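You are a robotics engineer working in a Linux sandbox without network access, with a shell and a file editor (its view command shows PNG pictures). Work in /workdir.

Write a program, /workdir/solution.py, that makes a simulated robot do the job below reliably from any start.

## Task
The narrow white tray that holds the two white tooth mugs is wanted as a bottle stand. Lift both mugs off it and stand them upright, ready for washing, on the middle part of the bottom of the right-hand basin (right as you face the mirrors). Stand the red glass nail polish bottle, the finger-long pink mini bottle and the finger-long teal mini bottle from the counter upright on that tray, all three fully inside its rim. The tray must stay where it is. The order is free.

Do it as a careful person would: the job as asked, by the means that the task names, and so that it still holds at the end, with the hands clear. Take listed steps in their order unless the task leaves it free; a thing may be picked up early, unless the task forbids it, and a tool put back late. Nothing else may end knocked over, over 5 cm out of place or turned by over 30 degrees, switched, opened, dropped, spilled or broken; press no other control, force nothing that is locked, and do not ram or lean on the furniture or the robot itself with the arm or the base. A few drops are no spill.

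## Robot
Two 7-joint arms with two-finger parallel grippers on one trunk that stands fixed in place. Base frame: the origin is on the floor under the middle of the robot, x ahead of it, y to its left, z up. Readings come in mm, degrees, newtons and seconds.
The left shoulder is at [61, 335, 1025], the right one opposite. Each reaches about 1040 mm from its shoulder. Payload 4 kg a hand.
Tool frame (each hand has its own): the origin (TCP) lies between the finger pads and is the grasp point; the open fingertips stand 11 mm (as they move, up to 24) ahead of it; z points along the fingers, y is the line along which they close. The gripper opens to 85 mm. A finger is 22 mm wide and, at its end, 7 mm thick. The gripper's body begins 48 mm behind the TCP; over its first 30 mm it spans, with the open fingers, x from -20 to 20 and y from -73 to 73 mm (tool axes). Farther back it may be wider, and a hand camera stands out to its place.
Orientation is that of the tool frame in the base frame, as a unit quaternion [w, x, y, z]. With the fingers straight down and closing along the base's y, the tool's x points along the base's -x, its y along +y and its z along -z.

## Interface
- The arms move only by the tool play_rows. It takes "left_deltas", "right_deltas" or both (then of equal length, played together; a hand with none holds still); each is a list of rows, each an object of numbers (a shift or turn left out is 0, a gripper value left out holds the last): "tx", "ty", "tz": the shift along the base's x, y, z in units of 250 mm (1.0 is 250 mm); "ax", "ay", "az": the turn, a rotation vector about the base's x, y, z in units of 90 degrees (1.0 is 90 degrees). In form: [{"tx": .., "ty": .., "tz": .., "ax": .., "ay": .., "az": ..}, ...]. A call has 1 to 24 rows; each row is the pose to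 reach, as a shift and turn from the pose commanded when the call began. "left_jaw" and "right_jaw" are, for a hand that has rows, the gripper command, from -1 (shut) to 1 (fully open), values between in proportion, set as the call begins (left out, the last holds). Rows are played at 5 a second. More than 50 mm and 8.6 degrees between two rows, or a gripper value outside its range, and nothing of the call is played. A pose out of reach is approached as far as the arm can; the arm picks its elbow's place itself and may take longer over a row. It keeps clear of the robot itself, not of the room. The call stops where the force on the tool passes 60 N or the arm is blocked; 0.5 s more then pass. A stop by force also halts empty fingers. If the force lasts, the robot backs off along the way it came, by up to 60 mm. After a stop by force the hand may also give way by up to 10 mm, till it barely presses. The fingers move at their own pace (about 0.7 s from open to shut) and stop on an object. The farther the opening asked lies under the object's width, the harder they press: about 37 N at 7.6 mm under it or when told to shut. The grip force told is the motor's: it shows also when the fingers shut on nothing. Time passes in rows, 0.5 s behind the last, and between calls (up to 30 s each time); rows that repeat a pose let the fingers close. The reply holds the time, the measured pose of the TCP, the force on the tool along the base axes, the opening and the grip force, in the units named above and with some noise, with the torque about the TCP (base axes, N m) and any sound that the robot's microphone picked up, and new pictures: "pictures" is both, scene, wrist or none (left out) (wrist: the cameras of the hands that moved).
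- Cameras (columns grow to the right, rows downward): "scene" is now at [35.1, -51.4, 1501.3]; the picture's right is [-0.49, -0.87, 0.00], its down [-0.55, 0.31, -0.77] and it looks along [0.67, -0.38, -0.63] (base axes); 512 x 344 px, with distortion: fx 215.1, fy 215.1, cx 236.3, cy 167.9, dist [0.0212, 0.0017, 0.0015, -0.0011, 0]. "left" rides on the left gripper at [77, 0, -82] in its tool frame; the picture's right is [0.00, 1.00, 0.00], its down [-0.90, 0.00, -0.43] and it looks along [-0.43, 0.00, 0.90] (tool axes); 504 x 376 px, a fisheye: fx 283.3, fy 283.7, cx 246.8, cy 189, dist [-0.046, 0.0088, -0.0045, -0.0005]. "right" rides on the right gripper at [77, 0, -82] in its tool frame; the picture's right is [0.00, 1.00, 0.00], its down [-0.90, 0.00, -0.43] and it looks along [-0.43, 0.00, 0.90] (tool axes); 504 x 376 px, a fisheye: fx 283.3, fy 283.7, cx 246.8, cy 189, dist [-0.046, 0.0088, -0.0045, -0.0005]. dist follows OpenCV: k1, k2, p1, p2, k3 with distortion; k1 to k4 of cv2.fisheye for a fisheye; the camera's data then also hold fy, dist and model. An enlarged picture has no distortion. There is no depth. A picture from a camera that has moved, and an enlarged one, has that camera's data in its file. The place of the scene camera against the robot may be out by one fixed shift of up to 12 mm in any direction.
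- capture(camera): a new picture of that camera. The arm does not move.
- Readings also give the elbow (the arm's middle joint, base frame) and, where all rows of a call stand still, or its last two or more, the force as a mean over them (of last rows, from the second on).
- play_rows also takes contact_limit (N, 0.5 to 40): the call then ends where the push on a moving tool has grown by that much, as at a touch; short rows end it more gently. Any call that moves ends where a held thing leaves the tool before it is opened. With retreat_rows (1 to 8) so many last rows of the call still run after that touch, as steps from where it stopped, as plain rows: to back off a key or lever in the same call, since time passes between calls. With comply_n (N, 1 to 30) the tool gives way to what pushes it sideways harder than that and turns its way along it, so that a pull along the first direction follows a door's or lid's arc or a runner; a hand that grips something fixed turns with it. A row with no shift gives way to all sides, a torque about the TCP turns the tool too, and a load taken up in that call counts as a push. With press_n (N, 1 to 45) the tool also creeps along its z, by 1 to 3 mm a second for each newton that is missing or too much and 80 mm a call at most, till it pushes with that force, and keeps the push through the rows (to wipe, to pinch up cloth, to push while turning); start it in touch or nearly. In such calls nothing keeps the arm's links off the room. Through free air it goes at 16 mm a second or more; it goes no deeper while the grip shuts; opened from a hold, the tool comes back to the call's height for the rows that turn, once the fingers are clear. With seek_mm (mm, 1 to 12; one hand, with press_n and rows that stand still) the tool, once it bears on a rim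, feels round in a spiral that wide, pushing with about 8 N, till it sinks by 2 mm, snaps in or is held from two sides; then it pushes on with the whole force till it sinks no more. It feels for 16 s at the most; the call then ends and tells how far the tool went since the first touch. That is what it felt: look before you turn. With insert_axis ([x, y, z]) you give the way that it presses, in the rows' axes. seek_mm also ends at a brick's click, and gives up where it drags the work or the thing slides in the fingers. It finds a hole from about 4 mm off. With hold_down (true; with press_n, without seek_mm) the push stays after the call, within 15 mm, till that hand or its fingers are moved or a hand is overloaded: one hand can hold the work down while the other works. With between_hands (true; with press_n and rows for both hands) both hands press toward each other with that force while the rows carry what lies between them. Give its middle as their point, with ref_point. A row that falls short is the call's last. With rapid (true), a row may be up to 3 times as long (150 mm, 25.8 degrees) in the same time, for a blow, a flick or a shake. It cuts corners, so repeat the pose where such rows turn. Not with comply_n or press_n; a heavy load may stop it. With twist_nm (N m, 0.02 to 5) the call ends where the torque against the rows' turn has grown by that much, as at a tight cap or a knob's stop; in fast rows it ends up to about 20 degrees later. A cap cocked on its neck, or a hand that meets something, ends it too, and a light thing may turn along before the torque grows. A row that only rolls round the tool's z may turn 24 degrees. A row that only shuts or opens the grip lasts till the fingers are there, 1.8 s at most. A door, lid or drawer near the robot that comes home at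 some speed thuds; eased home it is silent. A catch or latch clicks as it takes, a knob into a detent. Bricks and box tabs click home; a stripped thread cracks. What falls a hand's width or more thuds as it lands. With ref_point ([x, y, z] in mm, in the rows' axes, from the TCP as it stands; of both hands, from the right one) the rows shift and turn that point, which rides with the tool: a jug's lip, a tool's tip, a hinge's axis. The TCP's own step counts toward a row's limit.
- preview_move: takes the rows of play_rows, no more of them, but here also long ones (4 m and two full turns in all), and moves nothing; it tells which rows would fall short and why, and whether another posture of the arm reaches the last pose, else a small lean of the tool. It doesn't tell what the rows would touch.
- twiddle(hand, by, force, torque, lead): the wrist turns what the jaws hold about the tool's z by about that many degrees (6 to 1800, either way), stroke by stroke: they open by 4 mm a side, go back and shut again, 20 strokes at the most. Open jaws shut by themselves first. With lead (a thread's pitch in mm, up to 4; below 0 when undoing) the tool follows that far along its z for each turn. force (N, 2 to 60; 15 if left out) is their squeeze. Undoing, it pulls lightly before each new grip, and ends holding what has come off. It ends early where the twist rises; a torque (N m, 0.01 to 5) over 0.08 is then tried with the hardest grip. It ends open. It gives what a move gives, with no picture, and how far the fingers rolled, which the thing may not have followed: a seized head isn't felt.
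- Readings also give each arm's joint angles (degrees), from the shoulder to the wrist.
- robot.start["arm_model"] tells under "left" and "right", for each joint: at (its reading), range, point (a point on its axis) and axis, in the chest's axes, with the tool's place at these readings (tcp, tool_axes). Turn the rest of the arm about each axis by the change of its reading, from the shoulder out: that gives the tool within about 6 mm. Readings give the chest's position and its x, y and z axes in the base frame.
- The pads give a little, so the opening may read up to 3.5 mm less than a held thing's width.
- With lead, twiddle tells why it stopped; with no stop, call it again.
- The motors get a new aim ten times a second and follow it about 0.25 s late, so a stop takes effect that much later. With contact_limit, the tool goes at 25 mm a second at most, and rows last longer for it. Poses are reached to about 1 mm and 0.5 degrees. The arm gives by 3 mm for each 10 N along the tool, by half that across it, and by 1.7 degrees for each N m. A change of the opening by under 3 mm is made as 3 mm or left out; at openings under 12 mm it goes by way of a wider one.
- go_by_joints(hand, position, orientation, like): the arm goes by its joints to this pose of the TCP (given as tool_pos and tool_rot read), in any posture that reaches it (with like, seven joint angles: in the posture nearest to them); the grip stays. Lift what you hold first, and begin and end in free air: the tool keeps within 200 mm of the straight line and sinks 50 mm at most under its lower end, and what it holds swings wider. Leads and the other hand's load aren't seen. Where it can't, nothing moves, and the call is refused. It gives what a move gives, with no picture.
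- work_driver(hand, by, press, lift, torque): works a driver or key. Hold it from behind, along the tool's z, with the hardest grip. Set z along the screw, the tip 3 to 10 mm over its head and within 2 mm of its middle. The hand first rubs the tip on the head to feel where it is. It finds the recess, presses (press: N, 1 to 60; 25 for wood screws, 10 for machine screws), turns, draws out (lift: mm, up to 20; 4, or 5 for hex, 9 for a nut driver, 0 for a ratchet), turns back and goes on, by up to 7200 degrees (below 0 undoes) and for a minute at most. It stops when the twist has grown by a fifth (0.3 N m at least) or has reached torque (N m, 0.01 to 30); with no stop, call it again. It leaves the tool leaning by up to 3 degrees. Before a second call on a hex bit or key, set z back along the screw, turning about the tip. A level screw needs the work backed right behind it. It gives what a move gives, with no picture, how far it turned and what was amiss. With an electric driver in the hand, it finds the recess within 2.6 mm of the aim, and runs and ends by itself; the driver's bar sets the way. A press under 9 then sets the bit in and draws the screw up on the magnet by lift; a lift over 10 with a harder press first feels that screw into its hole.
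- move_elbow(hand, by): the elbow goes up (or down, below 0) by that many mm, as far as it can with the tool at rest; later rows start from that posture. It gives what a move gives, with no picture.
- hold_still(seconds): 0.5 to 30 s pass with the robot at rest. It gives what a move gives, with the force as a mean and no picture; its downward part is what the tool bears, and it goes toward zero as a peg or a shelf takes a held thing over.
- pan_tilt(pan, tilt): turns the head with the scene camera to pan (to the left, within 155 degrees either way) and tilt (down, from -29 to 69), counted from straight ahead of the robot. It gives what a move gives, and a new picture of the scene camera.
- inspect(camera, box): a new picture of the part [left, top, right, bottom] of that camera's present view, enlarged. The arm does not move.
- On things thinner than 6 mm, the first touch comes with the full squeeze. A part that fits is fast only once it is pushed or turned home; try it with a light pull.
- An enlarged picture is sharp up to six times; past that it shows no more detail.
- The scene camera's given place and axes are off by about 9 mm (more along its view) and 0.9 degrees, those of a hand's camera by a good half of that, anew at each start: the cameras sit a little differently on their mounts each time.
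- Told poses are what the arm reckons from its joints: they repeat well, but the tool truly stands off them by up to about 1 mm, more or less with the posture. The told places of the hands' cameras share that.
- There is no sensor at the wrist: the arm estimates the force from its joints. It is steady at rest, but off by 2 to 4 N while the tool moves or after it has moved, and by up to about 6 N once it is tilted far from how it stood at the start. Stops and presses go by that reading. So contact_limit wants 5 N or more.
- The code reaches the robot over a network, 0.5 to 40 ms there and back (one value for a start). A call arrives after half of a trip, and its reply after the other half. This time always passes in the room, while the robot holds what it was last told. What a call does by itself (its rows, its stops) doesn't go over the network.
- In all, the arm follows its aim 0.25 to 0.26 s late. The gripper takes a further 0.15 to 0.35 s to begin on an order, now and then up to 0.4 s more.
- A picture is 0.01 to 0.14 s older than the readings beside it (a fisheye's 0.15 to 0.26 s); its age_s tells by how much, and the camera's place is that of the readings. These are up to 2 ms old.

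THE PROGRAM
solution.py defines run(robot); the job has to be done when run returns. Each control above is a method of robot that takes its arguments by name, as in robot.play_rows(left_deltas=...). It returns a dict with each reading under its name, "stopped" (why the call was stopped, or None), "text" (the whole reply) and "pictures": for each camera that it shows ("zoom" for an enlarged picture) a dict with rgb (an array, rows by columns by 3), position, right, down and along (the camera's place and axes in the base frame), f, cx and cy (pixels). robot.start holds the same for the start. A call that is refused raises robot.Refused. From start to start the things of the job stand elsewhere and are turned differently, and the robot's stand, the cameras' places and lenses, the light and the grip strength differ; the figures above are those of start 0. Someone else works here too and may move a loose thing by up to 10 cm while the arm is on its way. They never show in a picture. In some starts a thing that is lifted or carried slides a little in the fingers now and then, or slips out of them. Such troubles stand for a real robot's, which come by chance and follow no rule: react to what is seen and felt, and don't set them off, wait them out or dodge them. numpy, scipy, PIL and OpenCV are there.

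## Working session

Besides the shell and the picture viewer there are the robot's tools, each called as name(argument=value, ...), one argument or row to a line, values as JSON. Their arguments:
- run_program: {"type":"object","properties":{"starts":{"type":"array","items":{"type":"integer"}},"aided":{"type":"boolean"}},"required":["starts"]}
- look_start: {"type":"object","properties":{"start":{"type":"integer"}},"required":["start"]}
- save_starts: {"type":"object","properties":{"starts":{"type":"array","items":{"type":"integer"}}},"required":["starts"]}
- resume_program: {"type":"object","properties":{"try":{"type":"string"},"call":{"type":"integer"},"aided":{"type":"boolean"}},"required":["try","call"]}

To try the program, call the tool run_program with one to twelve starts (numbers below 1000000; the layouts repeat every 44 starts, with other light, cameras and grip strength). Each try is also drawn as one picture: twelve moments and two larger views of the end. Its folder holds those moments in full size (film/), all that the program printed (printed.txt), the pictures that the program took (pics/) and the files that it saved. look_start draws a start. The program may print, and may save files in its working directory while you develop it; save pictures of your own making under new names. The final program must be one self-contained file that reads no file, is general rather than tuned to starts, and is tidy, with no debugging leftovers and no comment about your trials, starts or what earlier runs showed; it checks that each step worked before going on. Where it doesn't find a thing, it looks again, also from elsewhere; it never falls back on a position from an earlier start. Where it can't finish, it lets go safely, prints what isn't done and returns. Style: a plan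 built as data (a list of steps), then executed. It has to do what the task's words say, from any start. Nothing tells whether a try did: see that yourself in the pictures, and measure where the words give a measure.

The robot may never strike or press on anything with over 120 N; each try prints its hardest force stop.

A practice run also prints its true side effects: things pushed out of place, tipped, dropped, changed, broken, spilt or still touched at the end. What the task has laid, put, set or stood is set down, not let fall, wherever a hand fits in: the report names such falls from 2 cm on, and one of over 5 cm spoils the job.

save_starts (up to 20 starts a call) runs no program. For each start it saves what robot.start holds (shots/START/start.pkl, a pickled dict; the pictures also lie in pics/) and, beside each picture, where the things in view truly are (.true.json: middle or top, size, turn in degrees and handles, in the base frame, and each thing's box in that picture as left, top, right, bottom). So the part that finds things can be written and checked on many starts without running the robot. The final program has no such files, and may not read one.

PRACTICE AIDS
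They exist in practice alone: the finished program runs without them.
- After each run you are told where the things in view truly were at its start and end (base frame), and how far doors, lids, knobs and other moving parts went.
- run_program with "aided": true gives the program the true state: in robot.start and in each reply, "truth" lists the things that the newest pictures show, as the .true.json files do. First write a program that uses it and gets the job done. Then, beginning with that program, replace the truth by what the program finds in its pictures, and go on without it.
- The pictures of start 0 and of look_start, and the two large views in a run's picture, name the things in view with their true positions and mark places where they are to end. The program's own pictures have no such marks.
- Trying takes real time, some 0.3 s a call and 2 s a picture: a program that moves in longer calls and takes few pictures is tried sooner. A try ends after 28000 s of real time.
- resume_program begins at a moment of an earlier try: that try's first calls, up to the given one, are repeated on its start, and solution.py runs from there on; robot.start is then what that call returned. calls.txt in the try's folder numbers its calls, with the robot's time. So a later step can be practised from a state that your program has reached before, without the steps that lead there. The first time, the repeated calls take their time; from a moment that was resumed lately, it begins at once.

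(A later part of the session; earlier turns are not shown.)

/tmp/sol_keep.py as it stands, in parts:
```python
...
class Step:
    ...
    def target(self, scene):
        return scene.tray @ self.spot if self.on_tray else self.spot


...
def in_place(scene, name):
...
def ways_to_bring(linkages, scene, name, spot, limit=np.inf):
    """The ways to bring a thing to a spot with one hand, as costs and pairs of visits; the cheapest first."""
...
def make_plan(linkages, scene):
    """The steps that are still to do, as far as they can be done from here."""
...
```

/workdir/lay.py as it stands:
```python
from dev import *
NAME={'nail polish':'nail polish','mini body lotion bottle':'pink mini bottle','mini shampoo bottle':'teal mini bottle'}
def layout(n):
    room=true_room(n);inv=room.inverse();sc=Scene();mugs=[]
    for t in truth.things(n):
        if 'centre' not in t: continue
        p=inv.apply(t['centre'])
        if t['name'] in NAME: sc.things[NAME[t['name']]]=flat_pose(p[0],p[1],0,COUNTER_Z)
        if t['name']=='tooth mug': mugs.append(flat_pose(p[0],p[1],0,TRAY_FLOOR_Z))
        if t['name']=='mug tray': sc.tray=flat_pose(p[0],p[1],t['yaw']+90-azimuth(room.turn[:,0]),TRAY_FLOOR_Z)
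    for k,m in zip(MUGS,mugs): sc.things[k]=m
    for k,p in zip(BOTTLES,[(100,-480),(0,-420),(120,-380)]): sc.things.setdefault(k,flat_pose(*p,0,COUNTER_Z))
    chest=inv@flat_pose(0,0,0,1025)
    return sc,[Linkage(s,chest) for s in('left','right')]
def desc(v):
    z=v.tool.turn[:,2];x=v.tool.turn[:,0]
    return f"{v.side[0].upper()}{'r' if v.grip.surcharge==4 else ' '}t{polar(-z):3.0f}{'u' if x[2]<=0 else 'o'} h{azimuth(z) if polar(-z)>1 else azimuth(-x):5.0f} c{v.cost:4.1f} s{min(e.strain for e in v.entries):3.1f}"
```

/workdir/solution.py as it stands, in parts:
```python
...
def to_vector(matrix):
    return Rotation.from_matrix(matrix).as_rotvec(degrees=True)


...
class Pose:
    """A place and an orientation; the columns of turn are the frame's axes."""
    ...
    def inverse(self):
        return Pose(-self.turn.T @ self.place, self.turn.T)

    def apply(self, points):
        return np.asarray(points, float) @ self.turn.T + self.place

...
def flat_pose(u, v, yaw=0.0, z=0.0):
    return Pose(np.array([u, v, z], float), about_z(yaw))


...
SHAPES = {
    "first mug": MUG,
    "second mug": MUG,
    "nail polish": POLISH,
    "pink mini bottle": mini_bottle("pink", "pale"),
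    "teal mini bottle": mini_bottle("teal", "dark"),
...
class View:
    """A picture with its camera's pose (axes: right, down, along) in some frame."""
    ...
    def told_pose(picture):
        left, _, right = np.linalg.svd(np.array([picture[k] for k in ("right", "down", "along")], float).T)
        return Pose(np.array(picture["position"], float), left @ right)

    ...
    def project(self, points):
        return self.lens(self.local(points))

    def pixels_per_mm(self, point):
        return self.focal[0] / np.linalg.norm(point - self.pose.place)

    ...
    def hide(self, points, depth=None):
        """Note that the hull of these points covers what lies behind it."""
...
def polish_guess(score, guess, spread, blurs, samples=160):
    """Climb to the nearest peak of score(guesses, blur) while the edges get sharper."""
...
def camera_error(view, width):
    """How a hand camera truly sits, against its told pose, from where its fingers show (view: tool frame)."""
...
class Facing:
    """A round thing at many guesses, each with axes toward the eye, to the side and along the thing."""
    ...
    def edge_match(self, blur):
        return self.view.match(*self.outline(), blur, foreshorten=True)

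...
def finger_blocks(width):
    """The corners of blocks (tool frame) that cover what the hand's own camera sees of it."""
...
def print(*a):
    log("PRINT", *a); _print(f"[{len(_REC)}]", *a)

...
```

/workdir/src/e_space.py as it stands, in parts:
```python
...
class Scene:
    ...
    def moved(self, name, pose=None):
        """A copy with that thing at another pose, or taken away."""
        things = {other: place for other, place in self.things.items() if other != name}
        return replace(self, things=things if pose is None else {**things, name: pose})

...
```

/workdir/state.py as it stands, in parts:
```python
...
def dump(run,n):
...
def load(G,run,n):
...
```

View /workdir/v/cal.png

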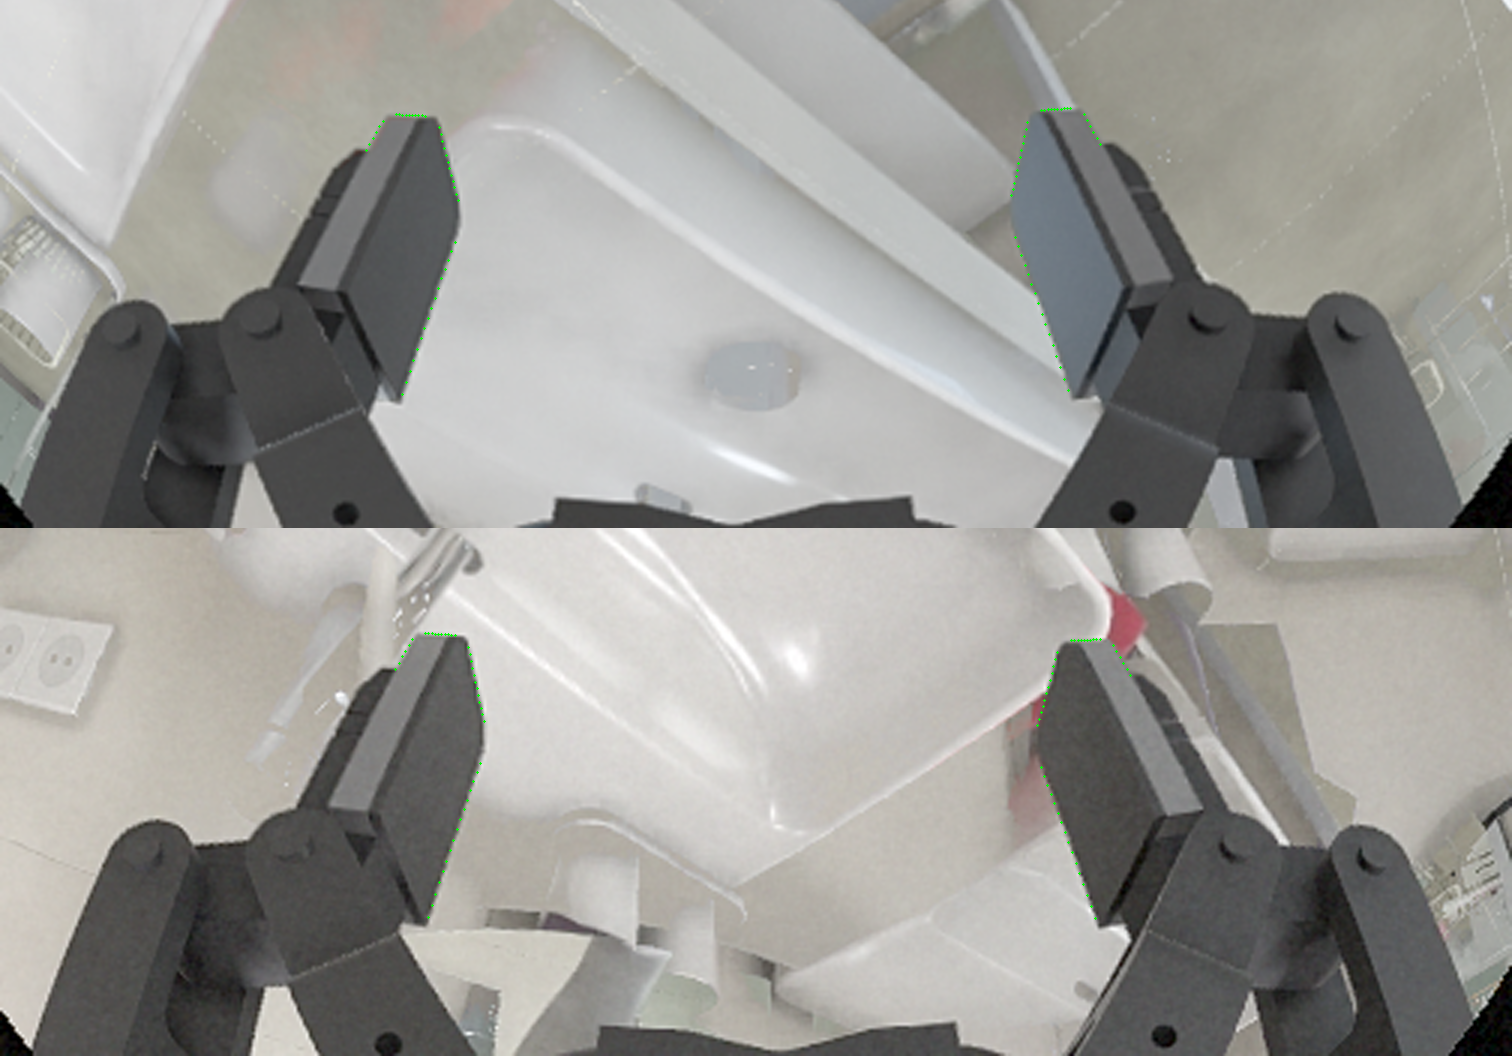

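```bash
cd /workdir && grep -n "class Facing" -A62 src/d_find.py | cut -d- -f2- | cut -c1-125
```

```text
103:class Facing:
    """A round thing at many guesses, each with axes toward the eye, to the side and along the thing."""

    def __init__(self, view, shape, feet, axes):
        self.view, self.shape, self.feet = view, shape, np.float32(feet)[:, None]
        to_eye = view.pose.place - feet
        self.eye_height = np.float32((to_eye * axes).sum(1, keepdims=True))
        front = to_eye - axes * self.eye_height + 1e-4
        self.distance = np.float32(np.linalg.norm(front, axis=1, keepdims=True))
        self.axes = np.float32(np.stack([unit(front), np.cross(axes, unit(front)), axes], 1))

    def stack(self, *parts):
        return np.stack(np.broadcast_arrays(*parts, self.distance)[:3], -1).astype(np.float32)

    def off_axis(self, points, height):
        """How far from the axis the eye's ray to each point passes this height; endless if it ends before."""
        part = (self.eye_height - height) / (self.eye_height - points[..., 2] + 1e-4)
        off = np.hypot(self.distance + part * (points[..., 0] - self.distance), part * points[..., 1])
        return np.where((part > 0) & (part < 1) & (np.abs(points[..., 2] - height) > 3), off, np.inf)

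    def uncovered(self, points):
        return np.all([self.off_axis(points, height) > radius for height, radius in self.shape.sections], 0)

    def outline(self):
        """Points and tangents of its edges, and how much each of them counts."""
        points, tangents, shown = [], [], []
        for low, high, low_radius, high_radius in self.shape.flanks:
            count = round((high - low) / 3.5)
            heights, radii = np.linspace(low, high, count), np.linspace(low_radius, high_radius, count)
            flare = (high_radius - low_radius) / (high - low)
            front = np.clip((low_radius + flare * (self.eye_height - low)) / self.distance, -0.95, 0.95)
            for side in (np.sqrt(1 - front ** 2), -np.sqrt(1 - front ** 2)):
                points.append(self.stack(radii * front, radii * side, heights))
                tangents.append(self.stack(flare * front, flare * side, np.ones(count)))
                shown.append(self.uncovered(points[-1]))
        for height, radius, facing, weight in self.shape.rings:
            angles = np.linspace(-np.pi, np.pi, max(12, round(1.3 * radius)), endpoint=False)
            points.append(self.stack(radius * np.cos(angles), radius * np.sin(angles), height))
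            tangents.append(self.stack(-np.sin(angles), np.cos(angles), 0))
            if facing == "inside":
                shown.append(weight * (self.off_axis(points[-1], self.shape.height) < self.shape.bore - 1))
            else:
                whole = {"up": self.eye_height > height, "down": self.eye_height < height, "out": False}[facing]
                near_half = np.cos(angles) > radius / self.distance + 0.1
                shown.append(weight * ((near_half | whole) & self.uncovered(points[-1])))
        points, tangents, shown = (np.concatenate(parts, 1) for parts in (points, tangents, shown))
        return self.feet + points @ self.axes, tangents @ self.axes, shown

    def share_seen(self):
        points, _, shown = self.outline()
        local = self.view.local(points)
        return (shown * self.view.sees(self.view.lens(local), local)).sum(1) / shown.sum(1)

    def edge_match(self, blur):
        return self.view.match(*self.outline(), blur, foreshorten=True)

    def colour_match(self, trust):
        """How well its colour bands show, with none of the telling colour beside them.

        Bands that can't be seen along its axis count as much as trust.
        """
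        view, maps, telling = self.view, colour_maps(self.view), self.shape.bands[0][0]
        sums = np.zeros((2, 2, len(self.feet))) + np.array([0.2 * trust, 0.2])[:, None]
```

```bash
cd /workdir && cat > truecam.py <<'E'
"""true hand-camera errors, fitted to the practice truth"""
import pickle, numpy as np, glob, sys, os
import solution as S
from scipy.spatial.transform import Rotation
np.set_printoptions(precision=1, suppress=True, linewidth=170)
SH={'tooth mug':S.MUG,'nail polish':S.POLISH,'mini body lotion bottle':S.SHAPES['pink mini bottle'],'mini shampoo bottle':S.SHAPES['teal mini bottle']}
def base(r,side): return S.Pose(np.array(r[side+'_tool_pos']),Rotation.from_quat(np.roll(r[side+'_tool_rot'],-1)).as_matrix())
def one(d):
    s,rec=pickle.load(open(d+'/rec.pkl','rb')); out={}
    for side in ('left','right'):
        wide=s['pictures'][side]; told=base(s,side).inverse()@S.View.told_pose(wide)
        cap=next(x for x in rec if x[0]=='capture' and x[1]['camera']==side)[2]['pictures'][side]; w=s[side+'_gripper_width']
        both={**cap,'rgb':np.maximum(cap['rgb'],wide['rgb'])}; err=S.camera_error(S.View(both,told),w)
        obs=[]; state=dict(s)
        for n,k,r in rec:
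            if isinstance(r,str): continue
            state.update(r)
            if n=='inspect' and k['camera']==side:
                T=r['truth']; T=T['things'] if isinstance(T,dict) else T
                v=S.View(r['pictures']['zoom'],told@err)
                for b in S.finger_blocks(state[side+'_gripper_width']): v.hide(b)
                cam=base(state,side)@told; inv=cam.inverse(); v.pose=S.flat_pose(0,0)
                for t in T:
                    if t['name'] in SH and t.get('tilt',9)<1 and 'centre' in t:
                        sh=SH[t['name']]; foot=inv.apply(np.array(t['centre'])-S.UP*sh.height/2); ax=inv.turn[:,2]
                        mid=foot+ax*sh.height/2; px=v.project(mid[None])[0]
                        if mid[2]>60 and (px>0).all() and (px<v.size).all(): obs.append((v,sh,foot,ax,v.pixels_per_mm(mid),np.linalg.norm(mid)))
        if len(obs)>36: obs=[obs[i] for i in np.linspace(0,len(obs)-1,36).astype(int)]
        far=sum(o[5]>330 for o in obs); near=sum(o[5]<230 for o in obs)
        x=None
        if far>=2 and near>=3:
            def score(e,blur):
                R=Rotation.from_rotvec(e[:,3:],degrees=True).as_matrix(); tot=0
                for v,sh,foot,ax,ppm,dist in obs:
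                    tot=tot+S.Facing(v,sh,np.einsum('ni,nij->nj',foot-e[:,:3],R),ax@R).edge_match(np.clip(round(blur*ppm),1,12))
                return tot/len(obs)
            x,q=S.polish_guess(score,np.r_[err.place,S.to_vector(err.turn)],[1.5,1.5,1.5,.5,.5,.4],(2.5,1.5,1.,1.),120)
            print(d[5:],side,len(obs),far,near,'fingers',err.place,round(S.to_vector(err.turn)[2],1),'true',x,round(q,2),flush=True)
        out[side]=dict(both=both,cap=cap,told=told,w=w,fit=np.r_[err.place,S.to_vector(err.turn)],true=x)
    return out
if __name__=='__main__':
    ds=sorted(d for p in ('030','031','032') for d in glob.glob(f'runs/{p}_*'))[int(sys.argv[1])::2]
    pickle.dump({d:one(d) for d in ds},open(f'/tmp/truecam{sys.argv[1]}.pkl','wb'))
E
export OMP_NUM_THREADS=1 OPENBLAS_NUM_THREADS=1; (python truecam.py 0 > /tmp/tc0.txt 2>&1 & python truecam.py 1 > /tmp/tc1.txt 2>&1; wait); cat /tmp/tc0.txt /tmp/tc1.txt | sort | cut -c5-130
```

```text
start52 left 36 10 12 fingers [ -2.7   0.9 -12. ] -0.0 true [ -3.6   1.9 -14.2   0.3   0.3   0.1] 0.61
start52 right 36 15 11 fingers [-6.2 -0.4 -1.9] 0.9 true [-5.9 -1.8 -2.2 -0.6 -0.1  0.8] 0.68
start53 right 36 17 10 fingers [-5.3  2.7  8.9] 0.4 true [-5.3  3.   8.1  0.  -0.1  0.3] 0.61
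start56 right 36 16 11 fingers [ 6.5 -4.3 -8. ] -0.5 true [ 7.  -4.5 -9.1  0.1 -0.2 -0.4] 0.59
start58 right 36 14 9 fingers [-6.1  0.1 -0.3] 0.1 true [-8.4  0.5 -1.6 -0.1  0.6 -0.3] 0.6
start59 left 36 11 11 fingers [-3.7  2.3  8.2] 0.4 true [-3.7  2.4  7.2 -0.2  0.2  0.2] 0.65
start59 right 36 15 8 fingers [ 3.9  4.  -3.2] -0.5 true [ 4.8  3.8 -2.7  0.1 -0.5 -0.4] 0.63
start60 left 36 10 14 fingers [0.4 2.2 4.2] 0.6 true [-1.1  2.2  3.1 -0.1  0.6  0.6] 0.56
start60 right 36 16 11 fingers [-3.2  8.2  1.8] 0.4 true [-3.7  7.1  0.9 -0.6  0.   0.2] 0.61
start63 left 23 10 5 fingers [-2.8 -3.9  3.6] 0.1 true [-3.7 -4.6  3.2 -0.4  0.3 -0. ] 0.63
start63 right 36 15 8 fingers [-5.3  0.6  8.5] 0.0 true [-4.2 -0.1  7.2  0.  -0.4  0.2] 0.7
start64 left 36 11 15 fingers [-1.3  4.8 -0.8] 0.1 true [-3.1  4.4 -1.7 -0.1  0.5 -0.2] 0.55
start65 left 36 11 14 fingers [1.1 1.4 1.5] -0.2 true [ 0.7  1.7  0.8 -0.1  0.  -0.3] 0.66
start65 right 36 16 10 fingers [-5.2 -4.4 16.6] 0.3 true [-5.9 -4.3 15.5  0.3  0.2  0.3] 0.57
start67 right 36 13 10 fingers [-1.5 -4.6  8.3] 0.4 true [-1.9 -4.3  7.6 -0.   0.1  0.4] 0.72
start69 right 36 13 10 fingers [-1.9  0.7 -5.9] -0.1 true [-2.3  0.9 -6.9 -0.   0.1 -0.2] 0.58
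start70 left 36 20 7 fingers [0.3 1.8 4.5] -0.3 true [-2.   0.8  3.8 -0.4  0.5 -0.2] 0.36
start70 right 36 24 8 fingers [4.5 1.4 0.6] 0.0 true [ 4.7  2.   0.6  0.2 -0.2  0. ] 0.55
start71 right 36 17 11 fingers [ 3.  -4.8  3.1] -0.3 true [ 3.6 -5.5  2.5 -0.4 -0.3 -0.3] 0.46
start72 right 36 15 10 fingers [ 4.2 -4.7  7. ] -0.2 true [ 3.9 -5.5  7.6 -0.5  0.1 -0.3] 0.45
start73 right 36 14 11 fingers [-4.  -7.   5.6] -0.1 true [-3.7 -6.9  4.6  0.1 -0.2 -0.1] 0.58
start74 left 22 7 7 fingers [ 1.7 -0.5  3.4] -0.0 true [ 0.8 -0.2  2.3  0.2  0.1  0.1] 0.46
start74 right 36 16 10 fingers [ 0.5 -4.5 -1.4] -0.2 true [ 0.3 -5.2 -1.4 -0.   0.  -0.3] 0.63
start75 right 36 14 8 fingers [ 2.7 -3.6 12. ] 0.2 true [ 3.  -2.2  9.5  0.5  0.   0.1] 0.41
start76 left 36 10 13 fingers [-2.4  2.4 -6.7] -0.4 true [-3.3  1.5 -7.4 -0.4  0.2 -0.3] 0.66
start78 left 22 7 7 fingers [ 3.4 -2.4  0.8] -0.5 true [ 2.6 -1.7 -0.7  0.4  0.2 -0.7] 0.49
start78 right 36 15 10 fingers [3.6 6.3 7.8] 0.1 true [ 5.2  6.7  7.1  0.1 -0.7  0.3] 0.66
start79 left 13 6 3 fingers [ 1.2  0.3 -5.8] -0.7 true [ 2.7 -0.3 -6.2 -0.3 -0.2 -0.5] 0.51
start79 right 36 18 9 fingers [ 0.8 -4.9  3.9] 0.2 true [ 1.1 -4.7  3.4  0.1 -0.3  0.3] 0.58
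start80 left 36 7 12 fingers [-6.  -4.5  7.2] 0.0 true [-8.  -4.4  5.9 -0.1  0.6 -0.4] 0.62
start80 right 24 13 5 fingers [-4.2 -0.3 -6.5] -0.8 true [-4.4 -0.6 -6.6 -0.2  0.1 -0.4] 0.66
start82 right 36 15 11 fingers [  1.1   5.1 -10.4] -0.0 true [  1.4   4.7 -11.   -0.2  -0.2  -0. ] 0.74
start84 left 36 6 12 fingers [ 0.1 -9.9  7.6] -0.1 true [ 1.3 -8.8  7.   0.6 -0.5  0.2] 0.55
start84 right 36 12 13 fingers [2.9 0.8 5.1] 0.6 true [2.1 1.  4.5 0.  0.3 0.6] 0.52
start85 left 24 14 5 fingers [ 2.7  2.4 -1.4] 0.4 true [ 0.8  1.8 -2.  -0.   0.6  0.5] 0.28
start85 right 36 18 12 fingers [-3.9 -3.  15.7] 0.1 true [-5.8 -1.9 15.2  0.6  0.9 -0.2] 0.48
start132 right 36 14 12 fingers [2.6 1.9 5.7] 0.3 true [ 1.   1.2  5.2 -0.2  0.6  0.1] 0.6
start133 right 36 18 7 fingers [-0.8 -1.7  8.7] -0.3 true [-1.2 -1.8  7.9 -0.2  0.1 -0.4] 0.49
start143 left 36 14 9 fingers [-1.5 -0.4 -2. ] -0.6 true [-2.6  0.5 -2.4  0.3  0.3 -0.6] 0.59
start143 right 36 11 12 fingers [ 2.5  1.3 11.2] 0.2 true [ 1.5  0.5 10.3 -0.5  0.3  0.1] 0.6
start145 right 36 10 14 fingers [-4.   1.  -1.2] -0.7 true [-4.9 -1.3 -1.7 -1.   0.2 -0.9] 0.49
start149 right 36 15 12 fingers [ 2.8 -1.8 14.6] -0.3 true [ 2.6 -1.  14.1  0.6 -0.1 -0.1] 0.57
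start150 left 36 12 11 fingers [-2.4  1.3 -5.6] -0.1 true [-2.   0.5 -6.8 -0.3 -0.3  0.5] 0.55
start154 left 36 15 12 fingers [-1.9  3.9 -3.3] -0.2 true [-0.8  3.8 -4.4  0.  -0.5 -0. ] 0.44
start154 right 36 17 7 fingers [ 1.9 -1.7  2.7] 0.5 true [ 0.2 -0.9  2.5  0.   0.2  0.3] 0.47
start169 right 36 16 10 fingers [-2.4  0.3  0.7] 0.2 true [-2.8  0.1 -0.1 -0.2  0.1  0. ] 0.59
start171 left 16 7 5 fingers [-0.1  2.1 -0.9] -0.5 true [-0.1  2.2 -1.1  0.  -0.2 -0.8] 0.43
start171 right 36 15 10 fingers [3.5 6.2 1. ] -0.1 true [ 2.5  6.5  0.7 -0.   0.3 -0. ] 0.55
start174 left 19 10 5 fingers [5.3 5.8 5.2] -0.2 true [ 3.5  4.4  4.2 -0.3  0.4 -0.2] 0.38
start174 right 36 13 10 fingers [ -3.6  -2.2 -14.9] 0.1 true [ -5.1  -2.9 -16.6  -0.    0.5  -0. ] 0.62
start175 left 15 3 8 fingers [-3.7  5.1 -7.1] -0.4 true [-2.8  4.3 -7.3 -0.2 -0.4 -0. ] 0.49
start175 right 36 11 18 fingers [0.7 1.5 3.6] -0.2 true [ 1.3  0.9  3.1 -0.5 -0.4 -0.2] 0.51
start74 left 29 9 12 fingers [ 1.7 -0.5  3.4] -0.0 true [ 1.3 -0.2  2.7  0.2  0.  -0.2] 0.44
start74 right 36 17 10 fingers [ 0.5 -4.5 -1.3] -0.2 true [-0.3 -4.  -1.9  0.2  0.2 -0.1] 0.55
```

```bash
cd /workdir && cat lay3.py | head -40; ls -t *.py | head -20
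```

```text
from lay import *
def why(R,start,end):
    parts=np.linspace(0,1,40)[:,None];e,w,p,t=R.linkage.frames(start.angles+parts*(end.angles-start.angles))
    g=R.gaps(e,w,p,t);return f"stray{to_rod(p,p[0],p[-1]+.01,0).max():.0f} lean{polar(t@R.load.turn[:,2]).max():.0f} gaps {g[0]:.0f} {g.min():.0f} {g[-1]:.0f}"
for n in map(int,sys.argv[1:]):
    sc,L=layout(n);steps=make_plan(L,sc)
    for s in steps:
        if s.action!='leave': continue
        spot=s.target(sc)
        c,a,b=next(ways_to_bring(L,sc,s.name,spot))
        l=L[a.side=='right'];o=L[a.side=='left']
        R=Router(l,sc.moved(s.name),loaded_balls(SHAPES[s.name],a.grip),[(o.mount.place,o.mount.place+UP,55)],a.grip.held)
        if not R.route(a.exit,b.entries):
            H=R.hubs(a.exit.pose,b.entries[0].pose)
            print(n,s.name,desc(a),desc(b),a.exit.angles.round(),b.entries[0].angles.round(),a.exit.pose.place.round(),b.entries[0].pose.place.round(),why(R,a.exit,b.entries[0]),len(H),*[(np.isfinite(c:=R.leg_costs(e.angles,np.array([h.angles for h in H]))).sum(),sum(R.is_free(e,h) for h,k in zip(H,c) if k<99)) for e in (a.exit,b.entries[0])])
        sc=sc.moved(s.name,spot)
truecam.py
calshow.py
solution.py
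roomshow.py
contacts.py
t59.py
e4.py
t70.py
e3.py
dbg.py
unused.py
e2.py
state.py
e1.py
rstress.py
t50b.py
t50.py
htshow.py
htest.py
hview2.py
```

```bash
cd /workdir && cat > lay4.py <<'E'
from lay import *
import time
for n in range(int(sys.argv[1]),44,2):
    sc,L=layout(n);t=time.time();steps=make_plan(L,sc);t=time.time()-t;out=[];tot=0
    for s in steps:
        if s.action!='leave': continue
        spot=s.target(sc)
        c,a,b=next(ways_to_bring(L,sc,s.name,spot));tot+=c
        out.append(f"{s.name[:2]}{a.side[0].upper()}{c:.0f}"+(f"({s.spot.place[0]:.0f},{s.spot.place[1]:.0f})" if s.on_tray else ""))
        sc=sc.moved(s.name,spot)
    print(f"{n:2d} {t:3.0f}s {tot:4.0f}",all(in_place(sc,m) for m in SHAPES),*out,flush=True)
E
export OMP_NUM_THREADS=1 OPENBLAS_NUM_THREADS=1; (python lay4.py 0 > /tmp/l0.txt 2>&1 & python lay4.py 1 > /tmp/l1.txt 2>&1; wait); cat /tmp/l0.txt /tmp/l1.txt | sort -n > /tmp/lay_before.txt; cat /tmp/lay_before.txt
```

```text
 0  15s   46 True fiR8 seL16 piR9(-46,10) naR2(43,-7) teR11(0,0)
 1  12s   28 True seL3 fiR7 piR4(46,-10) naR2(-43,7) teR12(0,0)
 2  13s   55 True seR7 fiL20 naR16(43,-7) piR7(0,0) teR5(-46,10)
 3  11s   31 True seR4 fiR9 naR8(43,7) piR6(0,-10) teR3(-46,10)
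 4  17s   75 True fiL17 seL18 piR12(46,10) naR5(-43,7) teR23(0,-10)
 5  13s   67 True seL8 fiL16 naR11(43,-7) piR17(-46,-10) teR2 teL14(0,10)
 6   9s   35 True fiL7 seR7 piR1 piR5(-46,0) naR2(43,0) teR12(0,0)
 7   7s   37 True fiR10 seR7 piR3(-46,-10) naR5(43,-7) teR13(0,10)
 8  15s   59 True fiR7 seL19 naR4(0,-7) piR18(-46,10) teR11(46,10)
 9  10s   31 True fiL3 seL10 naR5(-43,-7) piR5(0,10) teR8(46,-10)
10  13s   64 True fiR7 seL15 piR2 piL12(-46,10) naR14(0,0) teR14(46,-10)
11  11s   43 True fiL3 seL7 piR1 piR7(-46,10) naR13(43,-7) teL12(0,0)
12  13s   30 True fiL4 seR7 naR4(-43,-7) piR4(0,10) teR11(46,-10)
13  23s   81 True fiR19 seR17 piR14(-46,-10) naR8(43,-7) teR22(0,10)
14  13s   57 True seL10 fiR12 piR3(-46,-10) naR19(43,-7) teR14(0,10)
15   9s   40 True seL8 fiL8 piR5(46,-10) naR4(-43,7) teR14(0,0)
16  13s   69 True fiL7 seL14 piR1 piL10(-46,10) teR16(46,10) naL21(0,-7)
17   8s   51 True seR7 fiR9 naR16(0,-7) piR13(46,10) teR5(-46,10)
18  10s   61 True fiL8 seL7 piL4(-46,-10) naL3(43,7) teL29 teL11(0,0)
19   7s   49 True seL8 fiL7 naR4(43,-7) piR15(-46,-10) teR15(0,10)
20  17s   65 True seL8 fiL17 naR6(0,-7) piL20(46,10) teL13(-46,10)
21  10s   44 True fiL4 seL8 piL7(-46,0) naR3(43,0) teR22(0,0)
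22  14s   62 True seL11 fiL16 piR9(0,10) teR11(-46,-10) naR14(43,-7)
23  11s   57 True fiL11 seL9 piR8(46,10) naR15(-43,7) teR14(0,-10)
24  13s   59 True fiL9 seR10 seR2 naR10(0,0) piR15(-46,-10) teR13(46,10)
25  14s   57 True seL8 fiR15 piR12(46,-10) teR4(-46,-10) naR17(0,7)
26  17s   61 True fiL9 seL17 naR8(0,7) piR18(-46,-10) teR10(46,-10)
27  21s   44 True fiR4 seR10 seR0 naR4(0,-7) piR21(-46,10) teR5(46,10)
28  19s   68 True fiR15 seR11 seR2 naR7(0,7) piR18(-46,-10) teR14(46,-10)
29  15s   47 True seR7 fiR16 naR6(43,7) piR14(0,-10) teR4(-46,10)
30  15s   71 True seL12 fiL19 piR12(0,10) teR13(-46,-10) naR16(43,-7)
31  13s   60 True fiR14 seR14 piR10(-46,-10) naR4(43,-7) teR18(0,10)
32  17s   61 True fiL8 seL16 piL17(-46,-10) naL3(43,-7) teL17(0,10)
33  11s   65 True fiL8 seL12 naL8(0,7) piL21 piL12(-46,-10) teL4(46,-10)
34   9s   54 True fiL12 seL14 naR6(0,-7) piR9(-46,10) teR12(46,10)
35   8s   37 True fiL8 seR6 piR4(-46,10) naR3(43,7) teR17(0,-10)
36  12s   49 True seL7 fiL15 naL7(43,-7) piR4(-46,-10) teL16(0,10)
37  12s   63 True fiR16 seR9 piR19(46,10) naR6(-43,7) teR14(0,-10)
38  14s   31 True seL4 fiR11 naR6(43,-7) piR6(0,10) teR3(-46,-10)
39  10s   46 True seR8 fiL15 naR6(43,-7) piR4(-46,-10) teR14(0,10)
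40  15s   72 True seL11 fiL20 piR6 piL12(46,10) naR2 naL16(0,-7) teR5(-46,10)
41   9s   61 True fiL12 seL14 naR9(0,-7) piR15(46,10) teR11(-46,10)
42   8s   57 True fiR10 seL14 piR13(46,10) naR7(-43,7) teR14(0,-10)
43  17s   57 True seL4 fiL21 piR17(46,-10) naR12(0,7) teR4(-46,-10)
```

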